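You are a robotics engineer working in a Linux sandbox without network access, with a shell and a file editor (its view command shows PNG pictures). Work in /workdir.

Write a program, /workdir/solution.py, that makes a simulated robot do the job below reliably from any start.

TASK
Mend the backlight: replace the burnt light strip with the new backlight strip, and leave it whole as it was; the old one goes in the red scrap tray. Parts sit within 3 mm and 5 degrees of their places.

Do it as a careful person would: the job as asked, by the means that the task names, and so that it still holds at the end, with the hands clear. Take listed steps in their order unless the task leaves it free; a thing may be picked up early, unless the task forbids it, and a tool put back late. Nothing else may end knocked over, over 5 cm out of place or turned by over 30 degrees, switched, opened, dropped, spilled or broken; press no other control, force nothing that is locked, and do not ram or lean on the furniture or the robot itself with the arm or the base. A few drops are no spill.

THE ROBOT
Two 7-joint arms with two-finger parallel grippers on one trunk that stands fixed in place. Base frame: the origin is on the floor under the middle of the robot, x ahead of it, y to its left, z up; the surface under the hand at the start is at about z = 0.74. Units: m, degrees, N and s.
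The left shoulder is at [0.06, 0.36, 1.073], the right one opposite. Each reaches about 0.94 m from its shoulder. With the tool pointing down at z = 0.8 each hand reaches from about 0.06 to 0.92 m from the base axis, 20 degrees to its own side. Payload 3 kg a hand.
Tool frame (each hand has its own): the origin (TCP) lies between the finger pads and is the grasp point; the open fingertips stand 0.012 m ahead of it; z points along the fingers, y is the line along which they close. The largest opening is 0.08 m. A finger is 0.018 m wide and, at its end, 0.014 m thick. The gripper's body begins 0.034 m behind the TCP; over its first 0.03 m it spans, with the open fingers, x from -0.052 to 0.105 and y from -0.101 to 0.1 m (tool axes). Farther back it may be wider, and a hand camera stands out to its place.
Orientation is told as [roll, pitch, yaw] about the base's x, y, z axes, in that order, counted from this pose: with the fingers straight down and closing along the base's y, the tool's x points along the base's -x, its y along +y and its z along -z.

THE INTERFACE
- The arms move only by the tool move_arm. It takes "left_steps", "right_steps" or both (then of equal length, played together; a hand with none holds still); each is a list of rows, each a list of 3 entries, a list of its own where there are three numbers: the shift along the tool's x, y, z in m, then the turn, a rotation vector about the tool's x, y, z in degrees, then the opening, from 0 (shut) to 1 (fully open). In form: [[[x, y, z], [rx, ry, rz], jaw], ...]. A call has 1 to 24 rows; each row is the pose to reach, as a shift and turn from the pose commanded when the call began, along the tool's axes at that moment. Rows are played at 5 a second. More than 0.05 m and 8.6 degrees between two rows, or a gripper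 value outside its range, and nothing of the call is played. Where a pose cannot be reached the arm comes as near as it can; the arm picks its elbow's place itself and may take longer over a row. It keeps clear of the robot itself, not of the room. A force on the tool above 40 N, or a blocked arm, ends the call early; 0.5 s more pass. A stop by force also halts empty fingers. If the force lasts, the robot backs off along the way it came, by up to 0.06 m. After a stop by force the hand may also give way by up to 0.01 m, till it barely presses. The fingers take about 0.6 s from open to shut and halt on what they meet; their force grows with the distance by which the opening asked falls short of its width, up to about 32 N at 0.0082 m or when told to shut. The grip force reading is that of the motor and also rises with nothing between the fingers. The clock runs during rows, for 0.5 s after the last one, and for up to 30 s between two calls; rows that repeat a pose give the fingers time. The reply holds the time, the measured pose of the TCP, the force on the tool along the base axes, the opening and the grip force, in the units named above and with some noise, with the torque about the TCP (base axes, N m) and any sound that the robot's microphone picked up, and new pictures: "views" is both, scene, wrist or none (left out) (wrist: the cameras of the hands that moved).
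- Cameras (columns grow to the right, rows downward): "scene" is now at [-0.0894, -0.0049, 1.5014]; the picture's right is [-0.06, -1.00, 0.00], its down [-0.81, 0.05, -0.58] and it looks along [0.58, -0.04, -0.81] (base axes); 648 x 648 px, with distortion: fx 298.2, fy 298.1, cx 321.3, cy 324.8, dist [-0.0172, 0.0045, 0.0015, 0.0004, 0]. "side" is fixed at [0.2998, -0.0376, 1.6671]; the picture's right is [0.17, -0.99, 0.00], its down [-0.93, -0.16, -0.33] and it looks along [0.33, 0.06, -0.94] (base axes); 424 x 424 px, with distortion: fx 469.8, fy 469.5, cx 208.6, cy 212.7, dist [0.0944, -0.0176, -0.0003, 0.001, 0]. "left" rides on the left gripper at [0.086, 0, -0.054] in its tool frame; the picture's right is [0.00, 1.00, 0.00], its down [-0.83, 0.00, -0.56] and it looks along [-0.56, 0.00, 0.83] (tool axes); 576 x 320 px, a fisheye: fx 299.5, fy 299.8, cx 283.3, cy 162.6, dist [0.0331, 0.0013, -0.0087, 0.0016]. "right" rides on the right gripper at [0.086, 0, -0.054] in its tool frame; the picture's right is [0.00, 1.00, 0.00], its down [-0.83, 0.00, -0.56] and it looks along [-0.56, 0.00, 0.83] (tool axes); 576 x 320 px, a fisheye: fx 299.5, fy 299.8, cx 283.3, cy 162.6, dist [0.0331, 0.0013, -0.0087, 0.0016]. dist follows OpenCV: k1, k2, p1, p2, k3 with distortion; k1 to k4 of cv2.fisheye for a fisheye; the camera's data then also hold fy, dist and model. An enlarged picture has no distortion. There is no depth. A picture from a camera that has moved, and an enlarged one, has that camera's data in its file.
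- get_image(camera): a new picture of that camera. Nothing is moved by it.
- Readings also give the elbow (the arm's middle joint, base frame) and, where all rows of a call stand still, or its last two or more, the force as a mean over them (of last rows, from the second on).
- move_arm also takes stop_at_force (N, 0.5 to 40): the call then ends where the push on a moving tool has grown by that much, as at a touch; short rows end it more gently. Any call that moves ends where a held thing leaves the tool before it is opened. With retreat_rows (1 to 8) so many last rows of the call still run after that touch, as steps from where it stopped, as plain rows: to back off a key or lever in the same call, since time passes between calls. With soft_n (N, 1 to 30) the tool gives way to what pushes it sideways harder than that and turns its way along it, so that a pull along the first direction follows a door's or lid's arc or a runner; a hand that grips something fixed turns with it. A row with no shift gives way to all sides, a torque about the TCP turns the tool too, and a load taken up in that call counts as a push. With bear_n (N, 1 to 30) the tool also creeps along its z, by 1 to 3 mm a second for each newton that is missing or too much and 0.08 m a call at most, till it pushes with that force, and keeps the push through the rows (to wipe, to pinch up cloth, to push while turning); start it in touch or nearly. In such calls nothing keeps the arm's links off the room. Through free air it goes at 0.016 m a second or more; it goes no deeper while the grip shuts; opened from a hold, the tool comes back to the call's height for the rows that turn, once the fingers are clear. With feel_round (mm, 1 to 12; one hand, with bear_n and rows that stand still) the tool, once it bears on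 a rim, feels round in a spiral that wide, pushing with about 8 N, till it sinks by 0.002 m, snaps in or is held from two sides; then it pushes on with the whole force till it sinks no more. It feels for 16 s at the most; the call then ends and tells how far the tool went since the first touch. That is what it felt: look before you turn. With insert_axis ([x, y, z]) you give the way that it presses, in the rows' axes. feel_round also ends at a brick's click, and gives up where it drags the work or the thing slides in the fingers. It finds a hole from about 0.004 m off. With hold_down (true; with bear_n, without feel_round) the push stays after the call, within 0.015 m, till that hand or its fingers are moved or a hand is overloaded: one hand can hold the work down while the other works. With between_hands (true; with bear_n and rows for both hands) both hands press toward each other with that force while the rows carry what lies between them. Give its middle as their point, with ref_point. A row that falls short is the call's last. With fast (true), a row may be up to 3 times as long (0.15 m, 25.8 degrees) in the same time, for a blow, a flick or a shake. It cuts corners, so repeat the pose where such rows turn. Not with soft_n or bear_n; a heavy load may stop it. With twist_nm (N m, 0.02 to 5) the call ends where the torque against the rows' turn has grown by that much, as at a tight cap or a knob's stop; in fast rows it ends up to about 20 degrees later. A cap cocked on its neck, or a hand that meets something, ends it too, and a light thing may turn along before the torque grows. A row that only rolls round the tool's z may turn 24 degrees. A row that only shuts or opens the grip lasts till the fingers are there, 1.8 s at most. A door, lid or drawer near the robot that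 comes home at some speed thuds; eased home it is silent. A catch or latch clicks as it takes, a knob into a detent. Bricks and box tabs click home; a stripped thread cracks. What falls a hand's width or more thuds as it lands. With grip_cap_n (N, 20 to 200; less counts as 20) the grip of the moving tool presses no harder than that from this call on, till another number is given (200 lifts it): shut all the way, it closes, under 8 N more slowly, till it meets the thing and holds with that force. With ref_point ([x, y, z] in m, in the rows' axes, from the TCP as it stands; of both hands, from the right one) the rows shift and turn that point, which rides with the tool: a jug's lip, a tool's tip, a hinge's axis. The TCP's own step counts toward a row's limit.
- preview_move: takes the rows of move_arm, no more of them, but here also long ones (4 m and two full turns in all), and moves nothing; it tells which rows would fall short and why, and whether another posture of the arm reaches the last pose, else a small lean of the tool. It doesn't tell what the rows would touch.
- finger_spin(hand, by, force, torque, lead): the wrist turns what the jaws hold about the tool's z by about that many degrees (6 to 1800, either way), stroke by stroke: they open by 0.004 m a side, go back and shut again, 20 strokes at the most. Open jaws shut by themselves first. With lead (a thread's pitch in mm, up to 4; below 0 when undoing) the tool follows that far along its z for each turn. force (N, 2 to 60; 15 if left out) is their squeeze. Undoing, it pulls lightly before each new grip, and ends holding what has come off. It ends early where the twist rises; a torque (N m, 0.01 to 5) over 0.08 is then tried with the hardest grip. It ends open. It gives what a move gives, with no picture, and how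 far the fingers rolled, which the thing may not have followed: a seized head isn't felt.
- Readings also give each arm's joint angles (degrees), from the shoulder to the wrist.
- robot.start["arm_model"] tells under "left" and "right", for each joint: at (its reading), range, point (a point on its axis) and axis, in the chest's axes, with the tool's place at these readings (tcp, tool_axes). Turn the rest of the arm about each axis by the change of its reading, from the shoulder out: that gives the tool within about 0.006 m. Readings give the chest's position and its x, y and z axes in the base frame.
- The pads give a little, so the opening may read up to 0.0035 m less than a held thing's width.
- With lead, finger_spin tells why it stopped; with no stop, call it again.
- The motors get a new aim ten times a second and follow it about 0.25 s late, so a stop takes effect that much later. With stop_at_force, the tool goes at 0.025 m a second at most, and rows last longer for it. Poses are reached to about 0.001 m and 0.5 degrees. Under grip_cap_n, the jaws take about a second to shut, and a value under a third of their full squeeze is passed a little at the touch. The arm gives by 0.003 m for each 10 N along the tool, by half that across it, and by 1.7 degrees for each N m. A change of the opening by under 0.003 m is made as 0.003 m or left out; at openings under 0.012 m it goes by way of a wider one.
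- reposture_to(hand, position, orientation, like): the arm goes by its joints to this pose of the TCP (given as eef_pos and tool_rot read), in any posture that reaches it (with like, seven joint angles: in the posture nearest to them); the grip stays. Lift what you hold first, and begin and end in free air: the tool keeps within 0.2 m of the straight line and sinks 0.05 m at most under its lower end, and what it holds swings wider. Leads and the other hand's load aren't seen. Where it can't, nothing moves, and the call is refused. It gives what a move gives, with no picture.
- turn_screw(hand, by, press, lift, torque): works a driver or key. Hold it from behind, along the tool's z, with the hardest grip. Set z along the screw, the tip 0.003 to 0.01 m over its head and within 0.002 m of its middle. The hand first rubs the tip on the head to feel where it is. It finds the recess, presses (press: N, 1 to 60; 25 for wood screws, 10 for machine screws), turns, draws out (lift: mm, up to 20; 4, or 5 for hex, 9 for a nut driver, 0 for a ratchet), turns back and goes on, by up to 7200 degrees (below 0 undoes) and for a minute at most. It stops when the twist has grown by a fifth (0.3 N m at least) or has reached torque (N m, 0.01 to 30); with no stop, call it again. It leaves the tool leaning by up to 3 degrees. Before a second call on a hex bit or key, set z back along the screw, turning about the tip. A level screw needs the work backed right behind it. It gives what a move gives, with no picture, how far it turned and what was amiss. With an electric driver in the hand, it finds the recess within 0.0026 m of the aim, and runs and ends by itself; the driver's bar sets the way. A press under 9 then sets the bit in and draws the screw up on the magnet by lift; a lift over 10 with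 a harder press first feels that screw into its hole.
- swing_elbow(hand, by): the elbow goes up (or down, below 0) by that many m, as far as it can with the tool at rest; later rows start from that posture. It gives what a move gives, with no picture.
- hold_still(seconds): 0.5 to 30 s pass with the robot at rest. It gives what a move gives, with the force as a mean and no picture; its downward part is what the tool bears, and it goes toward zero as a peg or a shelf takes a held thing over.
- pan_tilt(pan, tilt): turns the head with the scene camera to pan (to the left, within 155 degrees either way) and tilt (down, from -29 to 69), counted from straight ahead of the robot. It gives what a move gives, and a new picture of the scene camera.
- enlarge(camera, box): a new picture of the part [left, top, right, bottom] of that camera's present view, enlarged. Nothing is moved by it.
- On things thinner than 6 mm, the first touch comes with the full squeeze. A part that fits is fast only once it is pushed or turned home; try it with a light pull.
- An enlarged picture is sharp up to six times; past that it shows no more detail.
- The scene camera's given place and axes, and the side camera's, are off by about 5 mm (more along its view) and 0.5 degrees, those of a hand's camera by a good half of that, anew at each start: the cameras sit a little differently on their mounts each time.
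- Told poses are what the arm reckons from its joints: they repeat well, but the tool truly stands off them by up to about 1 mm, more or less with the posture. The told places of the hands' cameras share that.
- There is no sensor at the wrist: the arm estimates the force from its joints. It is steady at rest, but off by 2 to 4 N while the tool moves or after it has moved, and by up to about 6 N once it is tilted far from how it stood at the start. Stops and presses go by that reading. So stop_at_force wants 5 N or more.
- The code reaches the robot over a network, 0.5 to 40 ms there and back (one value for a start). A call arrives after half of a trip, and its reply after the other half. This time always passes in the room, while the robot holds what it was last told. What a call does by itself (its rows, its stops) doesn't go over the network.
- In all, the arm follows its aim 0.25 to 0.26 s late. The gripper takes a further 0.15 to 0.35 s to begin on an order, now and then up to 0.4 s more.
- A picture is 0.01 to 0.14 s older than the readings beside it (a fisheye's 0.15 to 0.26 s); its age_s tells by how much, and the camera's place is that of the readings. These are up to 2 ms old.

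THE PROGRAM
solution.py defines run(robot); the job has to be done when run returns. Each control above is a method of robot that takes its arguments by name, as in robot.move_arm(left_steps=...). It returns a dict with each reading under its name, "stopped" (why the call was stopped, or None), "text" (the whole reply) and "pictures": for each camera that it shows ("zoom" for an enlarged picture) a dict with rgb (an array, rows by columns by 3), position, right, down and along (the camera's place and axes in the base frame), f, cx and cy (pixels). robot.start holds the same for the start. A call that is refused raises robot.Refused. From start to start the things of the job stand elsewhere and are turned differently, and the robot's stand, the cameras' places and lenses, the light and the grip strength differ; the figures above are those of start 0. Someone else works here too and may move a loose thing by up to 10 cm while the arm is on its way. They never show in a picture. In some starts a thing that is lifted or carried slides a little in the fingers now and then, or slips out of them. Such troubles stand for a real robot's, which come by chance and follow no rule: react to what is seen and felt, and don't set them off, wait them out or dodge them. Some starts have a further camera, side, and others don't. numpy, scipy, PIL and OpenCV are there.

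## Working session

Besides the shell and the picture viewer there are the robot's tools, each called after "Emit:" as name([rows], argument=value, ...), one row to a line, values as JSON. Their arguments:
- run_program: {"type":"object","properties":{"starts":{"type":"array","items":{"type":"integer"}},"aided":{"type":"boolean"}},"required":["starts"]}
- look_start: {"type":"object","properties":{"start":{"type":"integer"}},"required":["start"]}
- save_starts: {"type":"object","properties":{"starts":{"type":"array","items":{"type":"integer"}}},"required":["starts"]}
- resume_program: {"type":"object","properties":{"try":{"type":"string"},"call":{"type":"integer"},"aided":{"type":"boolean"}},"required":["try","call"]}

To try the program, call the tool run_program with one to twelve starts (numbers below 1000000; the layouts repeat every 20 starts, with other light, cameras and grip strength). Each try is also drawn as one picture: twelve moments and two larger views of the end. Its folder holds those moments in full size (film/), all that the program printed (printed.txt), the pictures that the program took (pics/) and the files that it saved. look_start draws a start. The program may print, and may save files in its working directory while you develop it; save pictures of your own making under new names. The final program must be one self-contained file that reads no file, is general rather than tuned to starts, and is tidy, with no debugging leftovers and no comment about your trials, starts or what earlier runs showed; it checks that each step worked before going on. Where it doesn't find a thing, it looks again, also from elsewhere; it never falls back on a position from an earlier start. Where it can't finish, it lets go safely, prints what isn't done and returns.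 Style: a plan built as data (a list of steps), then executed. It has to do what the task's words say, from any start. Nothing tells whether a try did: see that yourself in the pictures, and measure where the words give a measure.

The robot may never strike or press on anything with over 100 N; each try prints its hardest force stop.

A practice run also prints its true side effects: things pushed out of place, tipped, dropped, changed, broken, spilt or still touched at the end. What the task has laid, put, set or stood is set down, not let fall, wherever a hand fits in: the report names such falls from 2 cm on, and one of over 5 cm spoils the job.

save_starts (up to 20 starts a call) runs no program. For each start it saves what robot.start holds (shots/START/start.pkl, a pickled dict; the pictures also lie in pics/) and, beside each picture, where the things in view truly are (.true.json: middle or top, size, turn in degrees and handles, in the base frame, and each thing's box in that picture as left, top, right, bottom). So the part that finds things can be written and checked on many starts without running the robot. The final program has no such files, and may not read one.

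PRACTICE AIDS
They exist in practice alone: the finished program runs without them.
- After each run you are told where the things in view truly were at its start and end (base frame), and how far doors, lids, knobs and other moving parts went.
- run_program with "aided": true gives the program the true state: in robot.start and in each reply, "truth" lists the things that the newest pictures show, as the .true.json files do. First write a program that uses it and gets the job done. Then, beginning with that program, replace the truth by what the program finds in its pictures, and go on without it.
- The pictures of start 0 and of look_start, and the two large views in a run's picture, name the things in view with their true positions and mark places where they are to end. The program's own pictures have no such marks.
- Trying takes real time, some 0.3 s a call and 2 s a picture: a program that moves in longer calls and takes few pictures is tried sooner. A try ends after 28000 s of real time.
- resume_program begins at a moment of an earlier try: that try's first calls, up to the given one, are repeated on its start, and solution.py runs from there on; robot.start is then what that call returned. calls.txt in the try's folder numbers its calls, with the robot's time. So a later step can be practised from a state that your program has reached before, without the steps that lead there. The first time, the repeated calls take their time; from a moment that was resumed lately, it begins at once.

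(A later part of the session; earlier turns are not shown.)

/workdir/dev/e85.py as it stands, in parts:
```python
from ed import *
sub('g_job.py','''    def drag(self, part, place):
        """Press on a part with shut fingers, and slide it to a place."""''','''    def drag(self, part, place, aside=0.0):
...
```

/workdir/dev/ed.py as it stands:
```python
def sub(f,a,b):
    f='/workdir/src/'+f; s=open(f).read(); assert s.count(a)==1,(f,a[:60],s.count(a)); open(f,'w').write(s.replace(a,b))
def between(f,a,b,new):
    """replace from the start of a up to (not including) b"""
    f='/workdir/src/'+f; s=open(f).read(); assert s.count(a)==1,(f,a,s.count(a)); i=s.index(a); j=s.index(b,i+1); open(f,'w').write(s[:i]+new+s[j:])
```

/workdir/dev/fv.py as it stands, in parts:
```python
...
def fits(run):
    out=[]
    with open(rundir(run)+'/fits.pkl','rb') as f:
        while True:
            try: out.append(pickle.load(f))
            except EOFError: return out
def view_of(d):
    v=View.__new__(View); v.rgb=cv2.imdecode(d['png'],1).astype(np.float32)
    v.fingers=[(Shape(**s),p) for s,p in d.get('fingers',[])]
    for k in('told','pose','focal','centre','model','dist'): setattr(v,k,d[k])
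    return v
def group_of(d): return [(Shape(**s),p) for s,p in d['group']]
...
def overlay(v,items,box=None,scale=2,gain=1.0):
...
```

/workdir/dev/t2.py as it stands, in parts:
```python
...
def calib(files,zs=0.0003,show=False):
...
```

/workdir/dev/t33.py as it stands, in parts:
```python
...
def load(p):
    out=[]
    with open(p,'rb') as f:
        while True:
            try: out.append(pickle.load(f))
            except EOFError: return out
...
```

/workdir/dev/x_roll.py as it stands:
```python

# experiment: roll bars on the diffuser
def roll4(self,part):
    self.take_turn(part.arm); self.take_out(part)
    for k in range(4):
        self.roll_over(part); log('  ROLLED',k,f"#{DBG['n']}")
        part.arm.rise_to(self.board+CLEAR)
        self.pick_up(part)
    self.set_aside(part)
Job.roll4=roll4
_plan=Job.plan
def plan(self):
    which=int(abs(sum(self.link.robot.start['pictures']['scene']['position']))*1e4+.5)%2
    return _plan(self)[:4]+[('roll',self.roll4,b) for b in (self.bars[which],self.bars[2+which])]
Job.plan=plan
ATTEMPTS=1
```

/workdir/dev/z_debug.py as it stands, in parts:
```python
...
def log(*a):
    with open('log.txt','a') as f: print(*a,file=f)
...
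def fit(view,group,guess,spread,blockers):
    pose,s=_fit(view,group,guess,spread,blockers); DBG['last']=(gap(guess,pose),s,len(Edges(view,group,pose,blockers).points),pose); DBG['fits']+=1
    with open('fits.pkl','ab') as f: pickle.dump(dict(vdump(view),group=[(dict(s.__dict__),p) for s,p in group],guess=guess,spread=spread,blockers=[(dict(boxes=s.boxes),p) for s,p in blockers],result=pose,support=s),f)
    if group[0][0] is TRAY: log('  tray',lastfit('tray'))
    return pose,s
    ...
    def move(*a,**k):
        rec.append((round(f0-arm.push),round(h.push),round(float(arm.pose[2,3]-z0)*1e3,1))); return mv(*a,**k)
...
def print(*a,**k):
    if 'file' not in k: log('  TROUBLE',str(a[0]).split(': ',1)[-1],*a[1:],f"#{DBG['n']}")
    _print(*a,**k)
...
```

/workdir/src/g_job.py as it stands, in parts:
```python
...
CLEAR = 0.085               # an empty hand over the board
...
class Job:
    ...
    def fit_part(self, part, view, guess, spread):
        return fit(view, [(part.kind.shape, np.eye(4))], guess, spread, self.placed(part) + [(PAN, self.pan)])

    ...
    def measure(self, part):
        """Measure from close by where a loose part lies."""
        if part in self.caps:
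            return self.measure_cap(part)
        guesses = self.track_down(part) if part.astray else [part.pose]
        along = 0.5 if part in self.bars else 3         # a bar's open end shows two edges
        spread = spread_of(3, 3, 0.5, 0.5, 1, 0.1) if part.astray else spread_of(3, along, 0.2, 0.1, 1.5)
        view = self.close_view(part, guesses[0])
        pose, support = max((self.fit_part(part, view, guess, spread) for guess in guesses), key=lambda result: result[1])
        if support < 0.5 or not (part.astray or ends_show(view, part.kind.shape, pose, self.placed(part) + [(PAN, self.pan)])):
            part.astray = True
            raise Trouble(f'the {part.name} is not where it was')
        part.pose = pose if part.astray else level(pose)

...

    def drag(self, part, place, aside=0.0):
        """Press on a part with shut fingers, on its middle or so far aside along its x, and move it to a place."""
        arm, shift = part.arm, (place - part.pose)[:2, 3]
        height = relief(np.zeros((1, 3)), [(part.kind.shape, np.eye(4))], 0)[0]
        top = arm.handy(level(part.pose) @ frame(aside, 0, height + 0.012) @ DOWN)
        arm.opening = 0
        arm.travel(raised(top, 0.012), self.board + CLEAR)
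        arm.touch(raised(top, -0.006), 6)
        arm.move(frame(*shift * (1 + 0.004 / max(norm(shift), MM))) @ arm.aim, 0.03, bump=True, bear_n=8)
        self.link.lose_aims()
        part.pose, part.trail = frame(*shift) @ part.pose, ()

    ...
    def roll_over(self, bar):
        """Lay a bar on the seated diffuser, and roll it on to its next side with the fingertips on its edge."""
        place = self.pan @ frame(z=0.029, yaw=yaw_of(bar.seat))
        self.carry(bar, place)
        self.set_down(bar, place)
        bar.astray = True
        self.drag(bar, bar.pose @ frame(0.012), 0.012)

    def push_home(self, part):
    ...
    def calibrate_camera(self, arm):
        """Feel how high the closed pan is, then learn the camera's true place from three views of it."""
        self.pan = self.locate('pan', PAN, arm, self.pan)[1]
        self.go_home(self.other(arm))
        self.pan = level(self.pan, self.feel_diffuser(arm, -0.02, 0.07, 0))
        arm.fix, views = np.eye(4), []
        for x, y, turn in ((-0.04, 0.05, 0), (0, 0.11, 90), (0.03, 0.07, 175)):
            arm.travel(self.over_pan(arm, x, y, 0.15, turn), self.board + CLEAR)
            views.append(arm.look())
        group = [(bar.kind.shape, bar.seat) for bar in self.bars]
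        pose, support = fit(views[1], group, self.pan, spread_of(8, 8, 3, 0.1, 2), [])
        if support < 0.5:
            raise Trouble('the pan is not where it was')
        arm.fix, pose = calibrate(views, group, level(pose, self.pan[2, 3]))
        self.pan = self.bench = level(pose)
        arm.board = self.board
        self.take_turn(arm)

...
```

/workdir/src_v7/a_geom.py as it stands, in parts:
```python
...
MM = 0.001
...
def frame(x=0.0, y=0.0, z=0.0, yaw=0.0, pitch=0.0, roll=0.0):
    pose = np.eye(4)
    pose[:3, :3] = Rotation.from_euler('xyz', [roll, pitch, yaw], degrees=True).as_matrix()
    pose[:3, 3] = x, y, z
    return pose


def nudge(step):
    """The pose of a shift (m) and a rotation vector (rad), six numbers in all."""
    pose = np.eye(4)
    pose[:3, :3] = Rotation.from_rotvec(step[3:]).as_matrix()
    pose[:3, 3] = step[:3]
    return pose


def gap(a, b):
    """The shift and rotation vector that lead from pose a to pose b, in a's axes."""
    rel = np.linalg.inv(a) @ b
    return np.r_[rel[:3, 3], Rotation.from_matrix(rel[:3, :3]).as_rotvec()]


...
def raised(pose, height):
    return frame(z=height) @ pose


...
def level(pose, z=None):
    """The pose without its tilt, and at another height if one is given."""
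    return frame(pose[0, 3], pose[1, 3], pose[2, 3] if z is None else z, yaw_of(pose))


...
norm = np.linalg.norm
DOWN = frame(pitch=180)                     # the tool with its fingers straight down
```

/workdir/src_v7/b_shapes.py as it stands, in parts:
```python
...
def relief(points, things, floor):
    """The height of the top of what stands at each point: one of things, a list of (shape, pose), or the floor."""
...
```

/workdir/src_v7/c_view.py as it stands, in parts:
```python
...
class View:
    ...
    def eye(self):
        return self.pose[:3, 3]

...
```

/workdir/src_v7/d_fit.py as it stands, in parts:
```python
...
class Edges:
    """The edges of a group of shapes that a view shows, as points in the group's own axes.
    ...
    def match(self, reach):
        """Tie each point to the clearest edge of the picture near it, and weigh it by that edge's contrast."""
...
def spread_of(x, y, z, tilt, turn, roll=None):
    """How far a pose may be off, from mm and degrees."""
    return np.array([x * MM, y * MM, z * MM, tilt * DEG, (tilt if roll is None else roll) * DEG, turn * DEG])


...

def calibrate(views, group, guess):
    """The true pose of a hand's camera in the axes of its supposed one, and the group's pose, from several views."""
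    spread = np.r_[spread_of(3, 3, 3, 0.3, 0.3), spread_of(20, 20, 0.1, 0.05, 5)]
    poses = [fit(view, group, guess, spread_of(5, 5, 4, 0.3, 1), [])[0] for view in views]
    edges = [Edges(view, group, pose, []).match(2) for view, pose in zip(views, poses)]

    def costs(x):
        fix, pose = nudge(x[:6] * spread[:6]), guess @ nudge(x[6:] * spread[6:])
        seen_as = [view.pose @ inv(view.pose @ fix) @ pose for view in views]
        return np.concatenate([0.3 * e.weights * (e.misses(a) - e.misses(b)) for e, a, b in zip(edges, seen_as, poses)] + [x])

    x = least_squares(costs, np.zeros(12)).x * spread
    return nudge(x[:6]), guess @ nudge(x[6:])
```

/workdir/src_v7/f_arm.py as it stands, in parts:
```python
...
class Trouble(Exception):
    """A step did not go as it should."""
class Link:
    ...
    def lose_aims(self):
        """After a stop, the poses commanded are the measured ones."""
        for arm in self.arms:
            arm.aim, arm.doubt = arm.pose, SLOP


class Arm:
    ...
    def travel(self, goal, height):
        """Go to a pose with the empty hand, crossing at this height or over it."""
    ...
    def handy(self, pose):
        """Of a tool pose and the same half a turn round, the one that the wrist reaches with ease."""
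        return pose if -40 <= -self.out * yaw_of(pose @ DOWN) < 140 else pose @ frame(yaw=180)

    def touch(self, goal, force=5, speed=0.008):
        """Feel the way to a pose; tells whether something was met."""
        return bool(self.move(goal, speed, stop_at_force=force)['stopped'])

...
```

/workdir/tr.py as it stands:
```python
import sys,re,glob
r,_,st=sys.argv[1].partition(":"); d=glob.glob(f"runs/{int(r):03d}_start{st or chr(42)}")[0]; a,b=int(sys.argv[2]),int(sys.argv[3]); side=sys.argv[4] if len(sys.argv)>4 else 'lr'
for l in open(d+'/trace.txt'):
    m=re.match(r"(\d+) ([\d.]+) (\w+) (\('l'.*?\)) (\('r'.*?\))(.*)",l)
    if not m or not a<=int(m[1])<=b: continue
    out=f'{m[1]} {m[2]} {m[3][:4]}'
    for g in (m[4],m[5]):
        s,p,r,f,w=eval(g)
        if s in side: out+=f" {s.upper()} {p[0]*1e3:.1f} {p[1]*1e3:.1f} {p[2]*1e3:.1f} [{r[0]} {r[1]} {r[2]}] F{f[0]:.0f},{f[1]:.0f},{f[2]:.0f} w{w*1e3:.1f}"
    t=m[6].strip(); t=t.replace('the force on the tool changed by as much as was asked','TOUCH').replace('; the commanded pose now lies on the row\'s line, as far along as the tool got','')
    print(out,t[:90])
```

```bash
cd /workdir && cut -c1-200 runs/036_start1/log.txt; for s in 2 3 5; do echo; sed -n '/== roll4/,$p' runs/036_start$s/log.txt | grep -E 'TRUE|TROUBLE|==|GAVE|CRASH|DRAG' | cut -c1-200; done
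```

```text
== survey  #0 t=0.0
  spot pan #3 p0 s=0.86 [0.0 -102.0 0.0 | 0.00 0.00 0.00] 
  spot tray #3 p1 s=0.89 [302.0 -4.0 0.0 | 0.00 0.00 -3.00] T(-2,11,0 yaw 1 tilt 0)
  spot strip #3 p2 s=0.68 [226.0 34.0 0.0 | 0.00 0.00 -1.50] T(1,11,0 yaw 2 tilt 0)
== calibrate_camera right #3 t=5.0
  spot pan #8 p3 s=0.82 [-4.0 10.0 0.0 | 0.00 0.00 0.00] T(1,2,0 yaw 0 tilt 0)
  felt 0.6
  pan r #24 f4 [0.0 0.0 -0.0 | 0.03 0.02 0.03] s=0.95/211 T(-0,-0,-1 yaw 0 tilt 0)
  fix [2.0 0.4 0.9 | -0.13 0.00 -0.05] pan [ 0.5971 -0.09    0.7486]
== calibrate_camera left #24 t=56.3
  spot pan #29 p4 s=0.84 [4.0 2.0 0.0 | 0.00 0.00 -0.00] T(-4,-2,-1 yaw 0 tilt 0)
  felt -0.1
  pan l #47 f9 [-0.5 4.9 0.0 | -0.00 -0.00 0.56] s=0.49/215 T(1,12,-1 yaw 0 tilt 0)
  spot pan #50 p5 s=0.85 [3.7 22.1 0.0 | 0.00 0.00 -0.00] T(-3,-5,-1 yaw 1 tilt 0)
  pan l #50 f10 [-1.6 0.4 1.3 | 0.02 -0.01 0.15] s=0.69/342 T(-2,-6,-2 yaw 1 tilt 0)
  pan l #53 f11 [-4.4 -5.8 0.0 | 0.01 -0.00 0.53] s=0.68/204 T(1,0,-1 yaw 0 tilt 0)
  spot pan #56 p6 s=0.84 [0.0 0.0 0.0 | 0.00 0.00 -0.00] T(-3,-5,-1 yaw 1 tilt 0)
  pan l #56 f12 [-1.7 0.8 0.8 | 0.02 -0.01 0.20] s=0.81/342 T(-1,-6,-1 yaw 1 tilt 0)
  pan l #59 f13 [-2.7 -0.3 0.2 | 0.00 -0.01 0.27] s=0.60/217 T(1,-6,-1 yaw 0 tilt 0)
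  spot pan #62 p7 s=0.84 [2.0 0.0 0.0 | 0.00 0.00 -0.00] T(-3,-6,-1 yaw 1 tilt 0)
  pan l #62 f14 [-2.0 0.2 0.8 | 0.02 -0.02 0.02] s=0.81/342 T(-1,-6,-1 yaw 1 tilt 0)
  TROUBLE the pan cannot be measured. #62
== give_up  #62 t=113.5
  TROUBLE Not done: calibrate the left camera; find the new strip; roll; roll #65
END 121.8 [(array([-0.27,  0.66,  0.05]), array([0.13, 0.34, 0.15])), (array([ 0.02,  0.05, -0.45]), array([0.05, 0.29, 0.05]))]

== roll4 left rim bar #48 t=97.1
  DRAG F=1 to [1, 12, 29]
  TRUE left rim bar [1, 10, 28] h 12 yaw 7.0 tilt 90 
  DRAG F=2 to [0, 12, 29]
  TRUE left rim bar [1, 11, 28] h 12 yaw 90.0 tilt 180 
  DRAG F=-0 to [1, 12, 29]
  TRUE left rim bar [1, -1, 28] h 12 yaw 90.0 tilt 180 
  DRAG F=1 to [0, 12, 29]
  TRUE left rim bar [3, -1, 28] h 12 yaw 90.0 tilt 180 
== roll4 far rim bar #203 t=301.1
  DRAG F=1 to [12, 2, 29]
  TRUE far rim bar [10, 0, 29] h 12 yaw -90.0 tilt 90 
  DRAG F=1 to [12, 1, 29]
  TRUE far rim bar [9, 1, 29] h 12 yaw -90.0 tilt 180 
  DRAG F=-0 to [12, 1, 29]
  TRUE far rim bar [1, 3, 29] h 12 yaw -90.0 tilt 180 
  DRAG F=1 to [12, 0, 29]
  TRUE far rim bar [0, 2, 29] h 12 yaw -90.0 tilt 180 

== roll4 left rim bar #48 t=96.2
  DRAG F=0 to [1, 13, 29]
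  TRUE left rim bar [1, 10, 28] h 12 yaw 8.0 tilt 90 
  DRAG F=1 to [0, 12, 29]
  TRUE left rim bar [2, 11, 28] h 12 yaw 90.0 tilt 180 
  DRAG F=-1 to [1, 11, 29]
  TRUE left rim bar [2, 11, 28] h 12 yaw -163.0 tilt 90 
  DRAG F=-0 to [1, 12, 29]
  TRUE left rim bar [2, 10, 28] h 12 yaw -90.0 tilt 0 
== roll4 far rim bar #200 t=291.1
  DRAG F=0 to [14, 1, 29]
  TRUE far rim bar [5, 0, 29] h 12 yaw -91.0 tilt 90 
  DRAG F=1 to [14, 1, 29]
  TRUE far rim bar [9, -1, 29] h 12 yaw -90.0 tilt 180 
  DRAG F=-1 to [15, 0, 29]
  TRUE far rim bar [10, 2, 29] h 12 yaw -90.0 tilt 90 
  DRAG F=1 to [14, 1, 29]
  TRUE far rim bar [12, 2, 29] h 12 yaw -90.0 tilt 0 

== roll4 left rim bar #48 t=98.1
  DRAG F=-0 to [0, 12, 29]
  TRUE left rim bar [1, 9, 29] h 12 yaw 7.0 tilt 90 
  DRAG F=-1 to [0, 12, 29]
  TRUE left rim bar [3, 8, 29] h 12 yaw 90.0 tilt 180 
  DRAG F=-0 to [0, 12, 29]
  TRUE left rim bar [4, 11, 29] h 12 yaw -162.0 tilt 90 
  DRAG F=-0 to [0, 12, 29]
  TRUE left rim bar [3, -3, 29] h 12 yaw -91.0 tilt 90 
== roll4 far rim bar #197 t=292.8
  DRAG F=2 to [13, 0, 29]
  TRUE far rim bar [10, -1, 29] h 12 yaw -90.0 tilt 90 
  DRAG F=0 to [13, 0, 29]
  TRUE far rim bar [9, 0, 29] h 12 yaw -90.0 tilt 180 
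  DRAG F=1 to [12, 0, 29]
  TRUE far rim bar [0, 1, 29] h 12 yaw -90.0 tilt 180 
  DRAG F=1 to [13, 1, 29]
  TRUE far rim bar [11, 1, 29] h 12 yaw -90.0 tilt 90 
```

```bash
cd /workdir && grep -n 'ROLLED' runs/036_start2/log.txt runs/036_start5/log.txt | cut -c1-80; for s in 2 5; do for n in $(grep 'ROLLED' runs/036_start$s/log.txt | sed 's/.*#//'); do python tr.py 36:$s $((n-1)) $n | cut -c1-170; done; done; python dev/fv.py 36:1 5 6 7 8
```

```text
runs/036_start2/log.txt:27:  ROLLED 0 #88
runs/036_start2/log.txt:42:  ROLLED 1 #117
runs/036_start2/log.txt:57:  ROLLED 2 #145
runs/036_start2/log.txt:77:  ROLLED 3 #176
runs/036_start2/log.txt:104:  ROLLED 0 #256
runs/036_start2/log.txt:119:  ROLLED 1 #284
runs/036_start2/log.txt:136:  ROLLED 2 #313
runs/036_start2/log.txt:151:  ROLLED 3 #342
runs/036_start5/log.txt:27:  ROLLED 0 #86
runs/036_start5/log.txt:42:  ROLLED 1 #115
runs/036_start5/log.txt:57:  ROLLED 2 #144
runs/036_start5/log.txt:72:  ROLLED 3 #173
runs/036_start5/log.txt:94:  ROLLED 0 #248
runs/036_start5/log.txt:109:  ROLLED 1 #276
runs/036_start5/log.txt:124:  ROLLED 2 #305
runs/036_start5/log.txt:139:  ROLLED 3 #334
87 148.8 move L 498.1 -28.3 801.5 [0.0 0.2 -90.0] F-1,2,2 w0.0 R 476.6 -359.9 918.6 [0.1 -0.1 90.1] F2,0,1 w0.0 stopped in row 11 (left hand): TOUCH [0.3622, 0.3811, 1.19
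88 149.9 move L 498.3 -12.7 798.5 [0.0 0.1 -90.0] F-0,-1,1 w0.0 R 476.6 -359.8 918.6 [0.1 -0.1 90.1] F2,-0,1 w0.0 [0.3599, 0.3921, 1.1991] [0.103, -0.5681, 1.3209]
116 184.5 move L 497.3 -28.1 801.8 [0.1 0.0 -90.1] F-3,0,2 w0.0 R 476.6 -359.9 918.6 [0.1 -0.1 90.1] F1,-0,1 w0.0 stopped in row 10 (left hand): TOUCH [0.3549, 0.3689, 1.
117 185.6 move L 497.0 -12.5 798.5 [0.1 0.0 -90.1] F0,-0,2 w0.0 R 476.6 -359.9 918.6 [0.1 -0.1 90.1] F1,-0,1 w0.0 [0.3529, 0.379, 1.2162] [0.103, -0.5681, 1.3209]
144 220.6 move L 497.2 -29.2 801.4 [0.0 0.0 -90.3] F1,0,3 w0.0 R 476.6 -359.9 918.6 [0.1 -0.1 90.0] F2,-1,1 w0.0 stopped in row 11 (left hand): TOUCH [0.3499, 0.359, 1.22
145 221.7 move L 497.4 -12.2 797.8 [0.1 0.0 -90.3] F-0,-1,-0 w0.0 R 476.6 -359.8 918.6 [0.1 -0.1 90.1] F2,-1,1 w0.0 [0.348, 0.3701, 1.227] [0.103, -0.5681, 1.3209]
175 262.0 move L 497.4 -28.3 801.5 [0.1 -0.1 -90.1] F-2,1,2 w0.0 R 476.6 -359.8 918.6 [0.1 -0.1 90.1] F1,-0,1 w0.0 stopped in row 11 (left hand): TOUCH [0.3448, 0.352, 1.
176 263.1 move L 497.3 -12.4 797.1 [0.1 -0.1 -90.1] F-0,-1,1 w0.0 R 476.6 -359.8 918.5 [0.1 -0.1 90.1] F1,-0,1 w0.0 [0.343, 0.361, 1.2362] [0.103, -0.5681, 1.3209]
255 367.5 move L 476.8 279.4 917.8 [0.0 0.0 -90.1] F-0,0,-0 w0.0 R 509.3 -38.7 800.8 [0.0 0.1 0.4] F0,-1,2 w0.0 stopped in row 11 (right hand): TOUCH [0.1489, 0.551, 1.32
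256 368.6 move L 476.8 279.4 917.8 [0.0 0.0 -90.1] F-0,0,-0 w0.0 R 524.8 -38.6 797.1 [0.0 0.1 0.5] F-0,1,1 w0.0 [0.1489, 0.551, 1.3229] [0.3119, -0.3369, 1.2791]
283 407.4 move L 477.0 279.5 917.8 [0.0 0.0 -90.1] F2,1,1 w0.0 R 509.7 -39.7 801.1 [0.1 0.1 0.2] F2,0,3 w0.0 stopped in row 11 (right hand): TOUCH [0.1489, 0.551, 1.3229]
284 408.5 move L 477.0 279.5 917.7 [0.0 0.0 -90.1] F2,1,1 w0.0 R 525.3 -39.9 796.3 [0.1 0.1 0.2] F1,-0,1 w0.0 [0.1489, 0.551, 1.3229] [0.296, -0.307, 1.293]
312 448.1 move L 477.0 279.4 917.8 [0.0 0.0 -90.1] F-1,1,1 w0.0 R 509.3 -40.3 800.5 [-0.2 0.0 -0.1] F-0,-0,3 w0.0 stopped in row 11 (right hand): TOUCH [0.1489, 0.551, 1.
313 449.2 move L 477.0 279.4 917.8 [0.0 0.0 -90.1] F-1,0,1 w0.0 R 525.3 -39.1 796.2 [-0.2 0.0 -0.1] F-1,1,-0 w0.0 [0.1489, 0.551, 1.3229] [0.2739, -0.2708, 1.303]
341 488.5 move L 477.0 279.4 917.8 [0.0 0.0 -90.1] F-1,0,0 w0.0 R 509.9 -40.2 800.4 [0.1 0.2 -0.1] F3,0,2 w0.0 stopped in row 12 (right hand): TOUCH [0.1489, 0.551, 1.322
342 489.6 move L 477.0 279.4 917.8 [0.0 0.0 -90.1] F-1,0,-0 w0.0 R 525.6 -40.1 795.8 [0.1 0.2 -0.2] F0,-0,1 w0.0 [0.1489, 0.551, 1.3229] [0.2551, -0.24, 1.3061]
85 146.3 move L 547.3 -127.4 801.0 [0.0 -0.1 -90.1] F-1,0,2 w0.0 R 527.2 -459.2 918.2 [-0.1 0.1 90.1] F1,-1,1 w0.0 stopped in row 10 (left hand): TOUCH [0.367, 0.285, 1.1
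86 147.4 move L 547.3 -111.6 797.1 [0.1 -0.1 -90.1] F-0,-1,-0 w0.0 R 527.3 -459.1 918.2 [-0.1 0.1 90.1] F1,-1,1 w0.0 [0.3679, 0.297, 1.1622] [0.113, -0.57, 1.317]
114 184.0 move L 546.9 -127.5 801.5 [0.2 0.2 -90.0] F1,-2,-1 w0.0 R 527.2 -459.1 918.2 [-0.1 0.1 90.1] F1,-2,-0 w0.0 stopped in row 12 (left hand): TOUCH [0.3639, 0.2801,
115 185.1 move L 546.6 -111.6 796.1 [0.2 0.2 -90.0] F1,1,-1 w0.0 R 527.3 -459.1 918.1 [-0.1 0.1 90.1] F1,-2,-0 w0.0 [0.3649, 0.2922, 1.168] [0.113, -0.5698, 1.3171]
143 221.7 move L 547.7 -127.4 801.2 [0.1 0.1 -89.9] F0,1,1 w0.0 R 527.2 -459.2 918.2 [-0.1 0.1 90.1] F1,-2,-0 w0.0 stopped in row 12 (left hand): TOUCH [0.3609, 0.277, 1.
144 222.8 move L 547.0 -111.2 796.8 [0.1 0.1 -89.9] F1,-2,-0 w0.0 R 527.3 -459.1 918.1 [-0.1 0.1 90.1] F1,-1,-0 w0.0 [0.363, 0.2891, 1.1739] [0.1131, -0.5701, 1.3171]
172 259.0 move L 547.5 -127.5 801.5 [0.2 0.1 -90.0] F1,1,1 w0.0 R 527.3 -459.1 918.2 [-0.1 0.1 90.1] F1,-2,-1 w0.0 stopped in row 10 (left hand): TOUCH [0.358, 0.2721, 1.
173 260.2 move L 546.8 -111.2 796.7 [0.2 0.0 -90.0] F-0,-0,-0 w0.0 R 527.2 -459.2 918.2 [-0.1 0.1 90.1] F1,-2,-1 w0.0 [0.359, 0.284, 1.1799] [0.1131, -0.5701, 1.3171]
247 359.1 move L 526.5 180.5 917.8 [0.0 0.0 -89.9] F-0,2,-1 w0.0 R 559.6 -139.4 800.5 [0.0 0.2 0.0] F0,-1,2 w0.0 stopped in row 11 (right hand): TOUCH [0.2329, 0.496, 1.3
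248 360.2 move L 526.5 180.5 917.8 [0.0 0.0 -89.9] F-0,2,-1 w0.0 R 575.5 -139.7 797.0 [0.0 0.3 -0.1] F-2,0,2 w0.0 [0.2329, 0.496, 1.3139] [0.314, -0.402, 1.2739]
275 400.6 move L 526.6 180.7 917.8 [0.0 0.0 -89.9] F0,0,-2 w0.0 R 560.4 -139.3 800.7 [0.1 0.1 0.0] F-1,-1,1 w0.0 stopped in row 11 (right hand): TOUCH [0.2329, 0.496, 1.3
276 401.7 move L 526.5 180.7 917.8 [0.0 0.0 -89.9] F0,0,-2 w0.0 R 576.1 -139.5 796.7 [0.1 0.1 0.0] F-1,-1,0 w0.0 [0.2331, 0.496, 1.315] [0.31, -0.39, 1.28]
304 440.9 move L 526.5 180.7 917.8 [0.0 0.0 -89.9] F1,1,0 w0.0 R 559.3 -138.6 800.1 [0.0 0.2 0.1] F0,0,2 w0.0 stopped in row 11 (right hand): TOUCH [0.2329, 0.4959, 1.315
305 442.0 move L 526.5 180.7 917.8 [0.0 0.0 -89.9] F1,1,0 w0.0 R 574.8 -139.6 796.0 [0.0 0.2 0.1] F-1,1,1 w0.0 [0.2329, 0.4959, 1.315] [0.3009, -0.359, 1.293]
333 481.4 move L 526.5 180.5 917.8 [0.0 0.0 -89.9] F-0,1,-1 w0.0 R 560.8 -138.6 800.4 [-0.2 0.1 0.1] F0,-1,1 w0.0 stopped in row 11 (right hand): TOUCH [0.233, 0.4948, 1.
334 482.5 move L 526.5 180.5 917.8 [0.0 0.0 -89.9] F-0,1,-1 w0.0 R 576.1 -138.6 795.3 [-0.2 0.1 0.1] F0,-0,1 w0.0 [0.233, 0.4948, 1.3149] [0.29, -0.3251, 1.3021]
```

View /workdir/v/a.png

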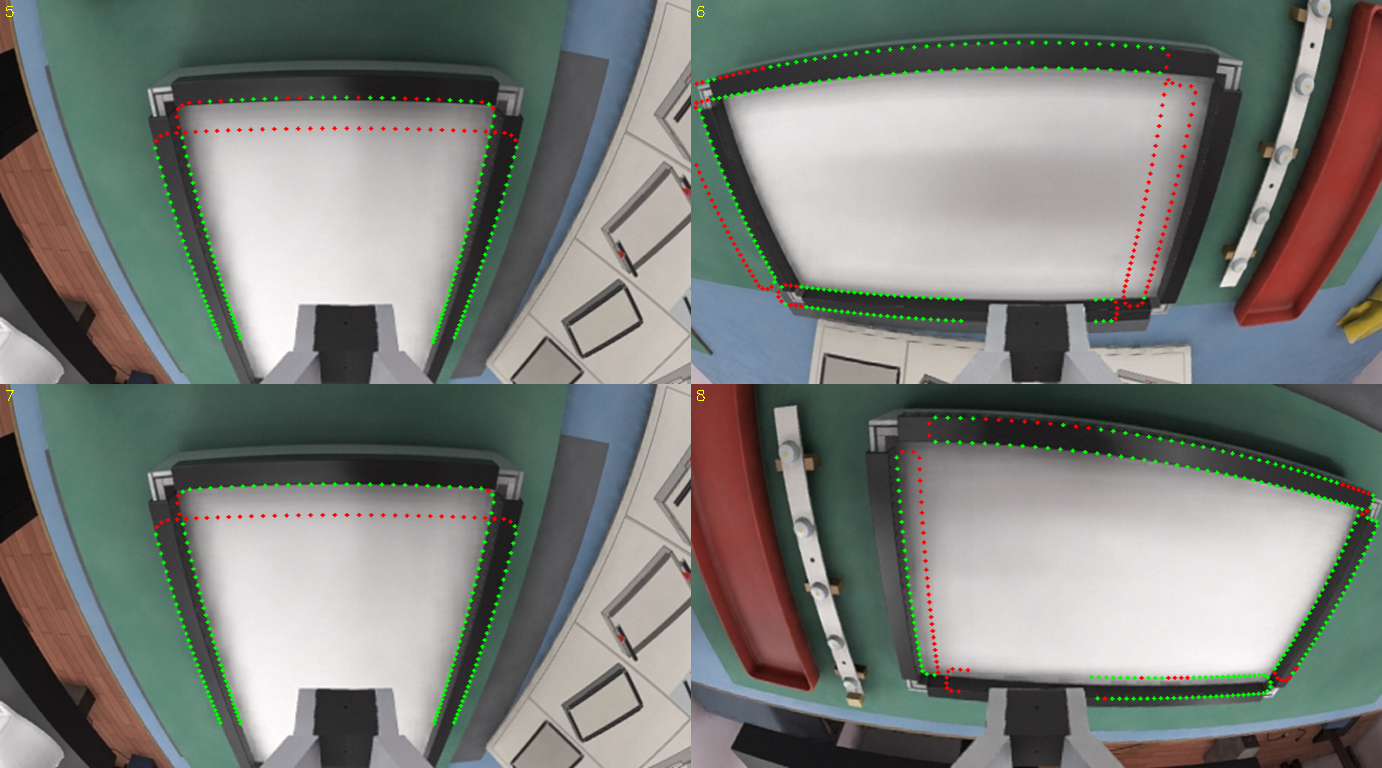

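```bash
cd /workdir && cat dev/fv.py | head -30; cat > dev/t47.py <<'EOF'
"""collect the calibration fits of all runs"""
import glob,pickle,sys,numpy as np
out=[]
for d in sorted(glob.glob('/workdir/runs/0[23]*_*')):
    if int(d.split('/')[-1][:3])<27: continue
    try: f=open(d+'/fits.pkl','rb')
    except OSError: continue
    L=[]
    try:
        for k in range(16): L.append(pickle.load(f))
    except EOFError: pass
    for k,e in enumerate(L):
        if abs(e['spread'][0]-.008)<1e-6 and len(L)>k+4: out.append((d[-11:],k,L[k:k+5]))
pickle.dump(out,open('/workdir/dev/calib.pkl','wb'))
sys.path.insert(0,'/workdir'); import solution as S
G=np.array([np.r_[S.gap(x[2][0]['guess'],x[2][0]['result'])*[1e3,1e3,1e3,57,57,57],[e['support'] for e in x[2]]] for x in out])
np.set_printoptions(precision=2,suppress=True,linewidth=200)
print(len(G)); print(np.percentile(G,[0,2,10,50,90,98,100],axis=0))
for x,g in zip(out,G):
    if g[6:].min()<.8 or abs(g[:2]).max()>5: print(x[0],x[1],g)
EOF
python dev/t47.py
```

```text
"""fv.py run f1 f2 ... : overlay of logged fits"""
import sys,glob,pickle,numpy as np,cv2
sys.path.insert(0,'/workdir/dev')
G={}
exec(''.join(open(f).read() for f in sorted(glob.glob('/workdir/src/*.py'))),G); globals().update(G)
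def rundir(run):
    r,_,st=str(run).partition(':'); return glob.glob(f'/workdir/runs/{int(r):03d}_start{st or chr(42)}')[0]
def fits(run):
    out=[]
    with open(rundir(run)+'/fits.pkl','rb') as f:
        while True:
            try: out.append(pickle.load(f))
            except EOFError: return out
def view_of(d):
    v=View.__new__(View); v.rgb=cv2.imdecode(d['png'],1).astype(np.float32)
    v.fingers=[(Shape(**s),p) for s,p in d.get('fingers',[])]
    for k in('told','pose','focal','centre','model','dist'): setattr(v,k,d[k])
    return v
def group_of(d): return [(Shape(**s),p) for s,p in d['group']]
def blockers_of(d): return [(Shape(**s),p) for s,p in d['blockers']]
def overlay(v,items,box=None,scale=2,gain=1.0):
    im=np.clip(255*(v.rgb/255)**(1/gain),0,255).astype(np.uint8)
    if box is None: box=(0,0,im.shape[1],im.shape[0])
    im=cv2.resize(im[box[1]:box[3],box[0]:box[2]],None,fx=scale,fy=scale,interpolation=cv2.INTER_CUBIC)
    for group,pose,bl in items:
        e=Edges(v,group,pose,bl); px=e.runs[:,4].copy(); e.match(1.5); ok=(e.weights>0.4)&(abs(e.misses(pose))<1)
        for p,o in zip(px,ok):
            q=((p-box[:2]+.5)*scale-.5)*16
            cv2.circle(im,(int(q[0]),int(q[1])),24,(0,255,0) if o else (255,0,0),-1,cv2.LINE_AA,4)
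    return im
131
[[ -7.35 -19.25  -5.8   -0.27  -0.06  -1.71   0.7    0.59   0.81   0.76   0.49]
 [ -7.19  -6.86  -4.7   -0.24  -0.05  -1.62   0.78   0.83   0.88   0.88   0.88]
 [ -3.85  -4.2   -3.07  -0.18  -0.02  -0.34   0.91   0.89   0.92   0.9    0.94]
 [  0.26   1.01  -0.05  -0.01   0.03  -0.08   0.95   0.95   0.94   0.96   0.98]
 [  4.37   4.32   1.78   0.15   0.07   0.35   0.98   0.98   0.98   0.98   0.99]
 [  6.92   6.04   4.2    0.22   0.09   1.47   0.99   0.99   0.99   0.99   1.  ]
 [  8.04  10.94   5.21   0.23   0.1    1.76   1.     0.99   0.99   0.99   1.  ]]
/027_start1 5 [-1.44 -6.97  0.89 -0.17  0.05  0.28  0.93  0.98  0.93  0.96  1.  ]
027_start16 0 [ 8.04  3.84  0.88 -0.14 -0.06 -0.1   0.95  0.96  0.96  0.99  0.95]
027_start17 5 [ 3.34  6.08 -2.06  0.07  0.07  0.2   0.99  0.96  0.98  0.98  0.98]
027_start18 0 [ 6.92  2.96 -3.48 -0.1  -0.02 -1.39  0.94  0.93  0.94  0.95  0.96]
/029_start1 5 [ 0.36 -6.79  1.09 -0.16  0.02  0.22  0.94  0.94  0.93  0.98  1.  ]
029_start21 5 [-7.18  0.5   1.17 -0.1   0.05 -0.03  0.97  0.98  0.97  0.98  0.96]
029_start23 0 [-2.36  7.11 -3.07  0.03  0.04  1.46  0.72  0.92  0.9   0.95  0.98]
029_start28 0 [ 4.36 -7.17 -3.93 -0.04  0.03 -0.13  0.97  0.97  0.97  0.97  0.98]
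029_start30 0 [ 6.05 -3.84  0.85 -0.05  0.05 -0.08  0.92  0.85  0.92  0.89  0.93]
/031_start0 0 [ 6.93 -1.35 -1.98 -0.19 -0.04 -0.18  0.96  0.94  0.96  0.98  0.98]
/031_start0 5 [ 1.32  5.94  0.42  0.2   0.04 -0.19  0.97  0.97  0.97  0.98  0.93]
031_start13 5 [ 0.21 -5.19  1.78 -0.02  0.06  0.08  0.97  0.97  0.97  0.95  0.97]
031_start17 5 [ 3.21  5.97 -2.21  0.05  0.05  0.2   0.99  0.94  0.98  0.99  0.98]
/031_start6 0 [ 1.29  5.21 -3.78 -0.04 -0.02 -1.68  0.96  0.97  0.96  0.96  0.96]
/032_start0 0 [ 6.7  -0.87 -1.87 -0.21 -0.05 -0.16  0.98  0.95  0.98  0.99  0.98]
/032_start0 5 [ 1.51  5.99  0.34  0.18  0.01 -0.23  0.97  0.96  0.94  0.97  0.96]
/032_start5 5 [-7.35 -2.75  1.55 -0.01  0.1   0.15  0.93  0.99  0.94  0.97  0.95]
/032_start9 5 [-5.14 -0.72 -3.04 -0.09  0.06  1.47  0.9   0.89  0.9   0.9   0.98]
033_start32 5 [-0.94  5.96  2.98 -0.06  0.05  0.24  0.95  0.92  0.96  0.98  0.98]
033_start40 5 [ 2.09  6.01 -0.25  0.    0.01  0.86  0.7   0.97  0.95  0.97  0.98]
/034_start0 0 [ 6.98 10.94 -2.1  -0.15 -0.01 -0.18  0.82  0.71  0.82  0.98  0.73]
/034_start0 5 [ 0.93  5.39  0.5   0.19  0.05 -0.03  0.92  0.95  0.92  0.98  0.95]
/034_start1 5 [-1.9  -5.01  0.6  -0.18 -0.    0.25  0.94  0.98  0.94  0.97  0.99]
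/034_start5 5 [-7.27 -2.56  1.42 -0.01  0.09  0.1   0.94  0.97  0.94  0.96  0.98]
/034_start6 0 [-0.85  5.22 -4.08 -0.05 -0.02 -1.71  0.95  0.97  0.96  0.96  0.96]
/034_start9 5 [-5.17 -0.75 -2.78 -0.07  0.05  1.42  0.9   0.88  0.91  0.91  0.98]
/035_start1 5 [ 0.41 -5.17  0.8  -0.16  0.03  0.28  0.96  0.95  0.96  0.97  0.99]
/036_start1 5 [ -1.39 -19.25   1.17  -0.14   0.01   0.18   0.72   0.59   0.81   0.76   0.49]
/036_start5 5 [-7.21 -2.63  1.62 -0.01  0.08  0.1   0.93  0.98  0.93  0.96  0.98]
```

```bash
cd /workdir && nproc && free -g | head -2 && cat > dev/t48.py <<'EOF'
import sys,pickle,time,itertools,numpy as np
src=open('/workdir/dev/fv.py').read().split("def overlay")[0]; exec(src)
from multiprocessing import Pool
cv2.setNumThreads(1)
data=pickle.load(open('/workdir/dev/calib.pkl','rb'))
def one(i):
    name,k,L=data[i]; rng=np.random.default_rng(i); e=L[0]; v=view_of(e); g=group_of(e); res=[]
    for rep in range(2):
        guess=e['guess']@frame(*(rng.uniform(-1.5,1.5,2)*MM if rep else (0,0)),yaw=rng.uniform(-.3,.3)*rep)
        t=time.process_time(); a=fit(v,g,guess,spread_of(8,8,3,.1,2),[]); t1=time.process_time()
        fs=[fit(v,g,guess@frame(*s),spread_of(4,4,3,.1,1.5),[]) for s in itertools.product((-.005,.005),repeat=2)]
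        b=max(fs,key=lambda r:r[1]); t2=time.process_time()
        res.append((name,k,a[1],b[1],norm(gap(a[0],b[0])[:2])*1e3,sum(norm(gap(f[0],b[0])[:2])<.002 for f in fs),t1-t,t2-t1))
    return res
with Pool(3) as p: R=[r for x in p.map(one,range(len(data))) for r in x]
A=np.array([r[2:] for r in R]); np.set_printoptions(precision=2,suppress=True)
print(np.percentile(A,[0,2,10,50,90,100],axis=0))
for r in R:
    if r[4]>2 or r[3]<.85: print(r[:2],np.array(r[2:]))
EOF
OMP_NUM_THREADS=1 OPENBLAS_NUM_THREADS=1 python dev/t48.py
```

```text
2
               total        used        free      shared  buff/cache   available
Mem:               3           0           2           0           1           3
[[ 0.7   0.71  0.    1.    0.48  1.47]
 [ 0.83  0.88  0.    1.    0.5   1.51]
 [ 0.91  0.92  0.    2.    0.53  1.59]
 [ 0.95  0.95  0.    2.    0.61  1.82]
 [ 0.98  0.98  0.01  4.    0.8   2.24]
 [ 1.    1.   14.38  4.    1.09  3.1 ]]
('029_start23', 0) [0.72 0.72 0.   2.   0.75 2.01]
('029_start23', 0) [0.73 0.72 0.   2.   0.62 1.98]
('033_start40', 5) [0.7  0.95 5.95 1.   0.68 1.98]
('033_start40', 5) [0.72 0.71 0.09 1.   0.7  1.7 ]
('/034_start0', 0) [ 0.82  0.97 11.9   2.    0.67  1.72]
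('/036_start1', 5) [ 0.72  0.98 14.38  2.    0.66  2.02]
```

```bash
cd /workdir && python - <<'EOF'
import sys,pickle,itertools,numpy as np
exec(open('/workdir/dev/fv.py').read().split("if __name__")[0].split("\nrun=")[0].split("def overlay")[0]+"def overlay"+open('/workdir/dev/fv.py').read().split("def overlay")[1].split("    return im")[0]+"    return im\n")
data=pickle.load(open('/workdir/dev/calib.pkl','rb')); ims=[]
for name,k,L in data:
    if (name,k) in (('029_start23',0),('033_start40',5)):
        e=L[0]; v=view_of(e); g=group_of(e)
        ims.append(overlay(v,[(g,e['result'],[])],scale=1.2))
        print(name,[np.round(gap(e['guess'],x['result'])*[1e3,1e3,1e3,57,57,57],1).tolist() for x in L[:4]])
        fs=[fit(v,g,e['guess']@frame(*s),spread_of(4,4,3,.1,1.5),[]) for s in itertools.product((-.005,.005),repeat=2)]
        print([(np.round(gap(e['guess'],p)*[1e3,1e3,1e3,57,57,57],1).tolist(),round(s,2)) for p,s in fs])
cv2.imwrite('/workdir/v/a.png',np.hstack(ims)[...,::-1])
EOF
```

```text
029_start23 [[-2.4, 7.1, -3.1, 0.0, 0.0, 1.5], [3.9, 8.0, -9.0, -0.0, 0.2, 1.5], [1.0, 9.1, -9.2, -0.1, 0.0, 1.4], [-0.2, 6.0, -8.5, 0.3, -0.0, 1.4]]
[([-2.0, -7.3, -3.1, 0.0, 0.0, 1.5], np.float64(0.64)), ([-2.4, 7.1, -3.1, 0.0, 0.0, 1.5], np.float64(0.72)), ([-2.0, -7.3, -3.1, 0.0, 0.0, 1.5], np.float64(0.64)), ([-2.4, 7.1, -3.1, 0.0, 0.0, 1.5], np.float64(0.72))]
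033_start40 [[2.1, 6.0, -0.2, 0.0, 0.0, 0.9], [-5.7, 1.0, 9.3, 0.0, -0.0, 1.0], [-3.3, 8.5, 9.3, -0.0, 0.2, 1.0], [3.6, 5.8, 9.5, -0.2, -0.2, 1.1]]
[([2.3, -5.9, -0.2, -0.0, 0.0, 0.9], np.float64(0.64)), ([-1.4, 7.7, 5.9, 0.0, -0.0, 1.0], np.float64(0.71)), ([2.3, -5.9, -0.2, -0.0, 0.0, 0.9], np.float64(0.63)), ([-3.3, 8.5, 9.3, -0.0, 0.0, 1.0], np.float64(0.95))]
```

View /workdir/v/a.png

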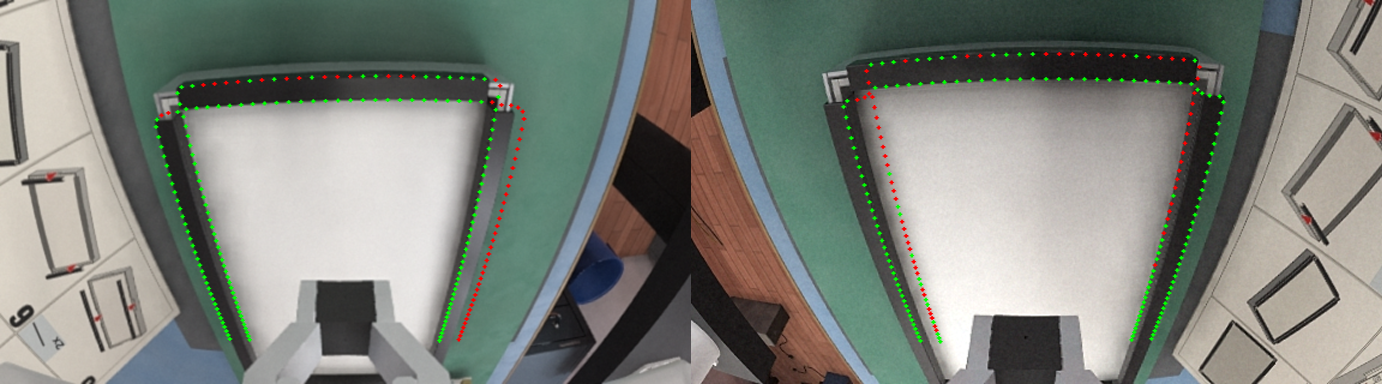

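```bash
cd /workdir/dev && cat > e86.py <<'EOF'
from ed import *
between('d_fit.py','def calibrate(views','    edges = [Edges(view, group, pose, []).match(2)','''def best_of(fits):
    return max(fits, key=lambda result: result[1])


def calibrate(views, group, guess):
    """The true pose of a hand's camera in the axes of its supposed one, and the group's pose, from several views.

    Also gives the share of the edges that fit in the worst view."""
    spread = np.r_[spread_of(3, 3, 3, 0.3, 0.3), spread_of(20, 20, 0.1, 0.05, 5)]
    guesses = [guess @ frame(*shift) for shift in itertools.product((-0.006, 0.006), repeat=3)]
    poses, supports = zip(*[best_of(fit(view, group, near, spread_of(4, 4, 4, 0.3, 1.5), []) for near in guesses)
                            for view in views])
''')
sub('d_fit.py',"    return nudge(x[:6]), guess @ nudge(x[6:])","    return nudge(x[:6]), guess @ nudge(x[6:]), min(supports)")
between('g_job.py','        group = [(bar.kind.shape, bar.seat) for bar in self.bars]\n','        self.pan = self.bench = level(pose)','''        fix, pose, support = calibrate(views, [(bar.kind.shape, bar.seat) for bar in self.bars], self.pan)
        if support < 0.75:
            raise Trouble('the pan is not where it was')
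        arm.fix = fix
''')
sub('g_job.py',"pose, support = max((self.fit_part(part, view, guess, spread) for guess in guesses), key=lambda result: result[1])","pose, support = best_of(self.fit_part(part, view, guess, spread) for guess in guesses)")
EOF
python e86.py && cd .. && cat > dev/t49.py <<'EOF'
import sys,pickle,time,itertools,numpy as np,re
src=open('/workdir/dev/fv.py').read().split("def overlay")[0]; exec(src)
from multiprocessing import Pool
cv2.setNumThreads(1)
data=pickle.load(open('/workdir/dev/calib.pkl','rb'))
hard=[('029_start23',0),('033_start40',5),('/034_start0',0),('/036_start1',5),('029_start30',0),('027_start16',0)]
seen=set(); pick=[]
for i,(n,k,L) in enumerate(data):
    key=(n.split('start')[1],k>0)
    if (n,k) in hard or key not in seen: pick.append(i); seen.add(key)
def one(i):
    name,k,L=data[i]; e=L[0]; g=group_of(e); t=time.process_time()
    fix,pose,s=calibrate([view_of(x) for x in L[1:4]],g,e['guess'])
    old=re.findall(r'fix \[(.*)\] pan',open('/workdir/runs/'+name.lstrip('/')+'/log.txt').read())
    old=np.array(old[k>0].replace('|','').split(),float) if len(old)>(k>0) else np.zeros(6)
    new=gap(np.eye(4),fix)*[1e3,1e3,1e3,57.3,57.3,57.3]
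    return name,k,s,min(x['support'] for x in L[1:4]),norm(new[:3]-old[:3]),time.process_time()-t,new
with Pool(2) as p: R=p.map(one,pick)
A=np.array([np.r_[r[2:6],r[6]] for r in R]); np.set_printoptions(precision=2,suppress=True,linewidth=200)
print(len(R)); print(np.percentile(A,[0,2,10,50,90,100],axis=0)); print(A[:,4:].std(0))
for r,a in zip(R,A):
    if r[4]>.5 or r[2]<.88: print(r[:2],a)
EOF
OMP_NUM_THREADS=1 OPENBLAS_NUM_THREADS=1 timeout 570 python dev/t49.py
```

```text
(no output)
```

```bash
cd /workdir && (OMP_NUM_THREADS=1 OPENBLAS_NUM_THREADS=1 python dev/t49.py > /tmp/t49.txt 2>&1; cat /tmp/t49.txt)
```

```text
Still running in the background as job /tmp/bash_jobs.1000/5498c2abb89e (pid 11123).
```

```bash
cd /workdir/dev && cat > e87.py <<'EOF'
from ed import *
between('g_job.py','    def drag(self, part, place, aside=0.0):','        self.link.lose_aims()\n        part.pose, part.trail = frame(*shift)','''    def press_on(self, part, aside=0.0):
        """Touch the top of a loose part with shut fingers, in its middle or so far aside along its x."""
        arm, height = part.arm, relief(np.zeros((1, 3)), [(part.kind.shape, np.eye(4))], 0)[0]
        top = arm.handy(level(part.pose) @ frame(aside, 0, height + 0.012) @ DOWN)
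        arm.opening = 0
        arm.travel(raised(top, 0.012), self.board + CLEAR)
        arm.touch(raised(top, -0.006), 6)

    def drag(self, part, place):
        """Slide a loose part to a place, under the fingertips."""
        arm, shift = part.arm, (place - part.pose)[:2, 3]
        self.press_on(part)
        arm.move(frame(*shift * (1 + 0.004 / max(norm(shift), MM))) @ arm.aim, 0.03, bump=True, bear_n=8)
''')
sub('g_job.py','''        self.drag(bar, bar.pose @ frame(0.012), 0.012)
''','''        self.press_on(bar, 0.011)
        bar.arm.move(frame(*place[:3, :3] @ (0.017, 0, -0.008)) @ bar.arm.aim, 0.015, bump=True)
''')
EOF
python e87.py && cd .. && ./mkd.sh dev/x_roll.py && sed -i 's/^ATTEMPTS=1/ATTEMPTS=2/' dev/x_roll.py && ./mkd.sh dev/x_roll.py
```

```text
(no output)
```

```bash
cat /tmp/t49.txt; cd /workdir
```

```text
76
[[ 0.82  0.59  0.   17.02 -4.35 -5.03 -8.3  -0.36 -0.27 -0.28]
 [ 0.85  0.77  0.02 18.47 -2.56 -2.95 -4.64 -0.29 -0.23 -0.2 ]
 [ 0.88  0.88  0.03 21.3  -1.94 -1.56 -3.36 -0.23 -0.12 -0.13]
 [ 0.93  0.93  0.05 25.73  0.34  0.08 -0.06 -0.05  0.03  0.01]
 [ 0.96  0.96  0.07 29.08  2.09  2.41  4.1   0.15  0.24  0.14]
 [ 0.98  0.97  7.82 31.55  3.36  4.82 10.4   0.35  0.44  0.22]]
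[1.54 1.76 2.92 0.14 0.14 0.11]
('027_start11', 0) [ 0.86  0.86  0.07 23.88 -0.35 -1.07  0.16  0.15  0.06  0.03]
('029_start30', 0) [ 0.85  0.85  0.04 26.47  0.68  3.92  4.23 -0.03  0.08  0.02]
('029_start30', 5) [ 0.86  0.85  0.04 24.75  1.53  0.5  -0.57  0.23  0.16 -0.  ]
('/031_start9', 5) [ 0.88  0.88  0.07 30.45  2.15 -0.34 -3.93  0.1   0.19  0.01]
('033_start31', 5) [ 0.88  0.88  0.07 27.75 -0.45  0.29 -1.86 -0.08  0.1   0.09]
('033_start32', 0) [ 0.82  0.82  0.04 27.79  0.76  0.09 -1.5   0.04 -0.27 -0.2 ]
('033_start38', 0) [ 0.87  0.87  0.05 26.47 -0.99  1.02 -2.25  0.02 -0.02 -0.04]
('033_start40', 0) [ 0.84  0.84  0.06 25.05 -0.27  3.17 -3.05 -0.16 -0.03  0.02]
('/034_start0', 0) [ 0.96  0.71  7.82 26.42  0.81  2.3   0.43 -0.29  0.32  0.18]
('/036_start1', 5) [ 0.96  0.59  3.06 20.2  -2.28 -1.9  -0.72  0.22 -0.17 -0.17]
```

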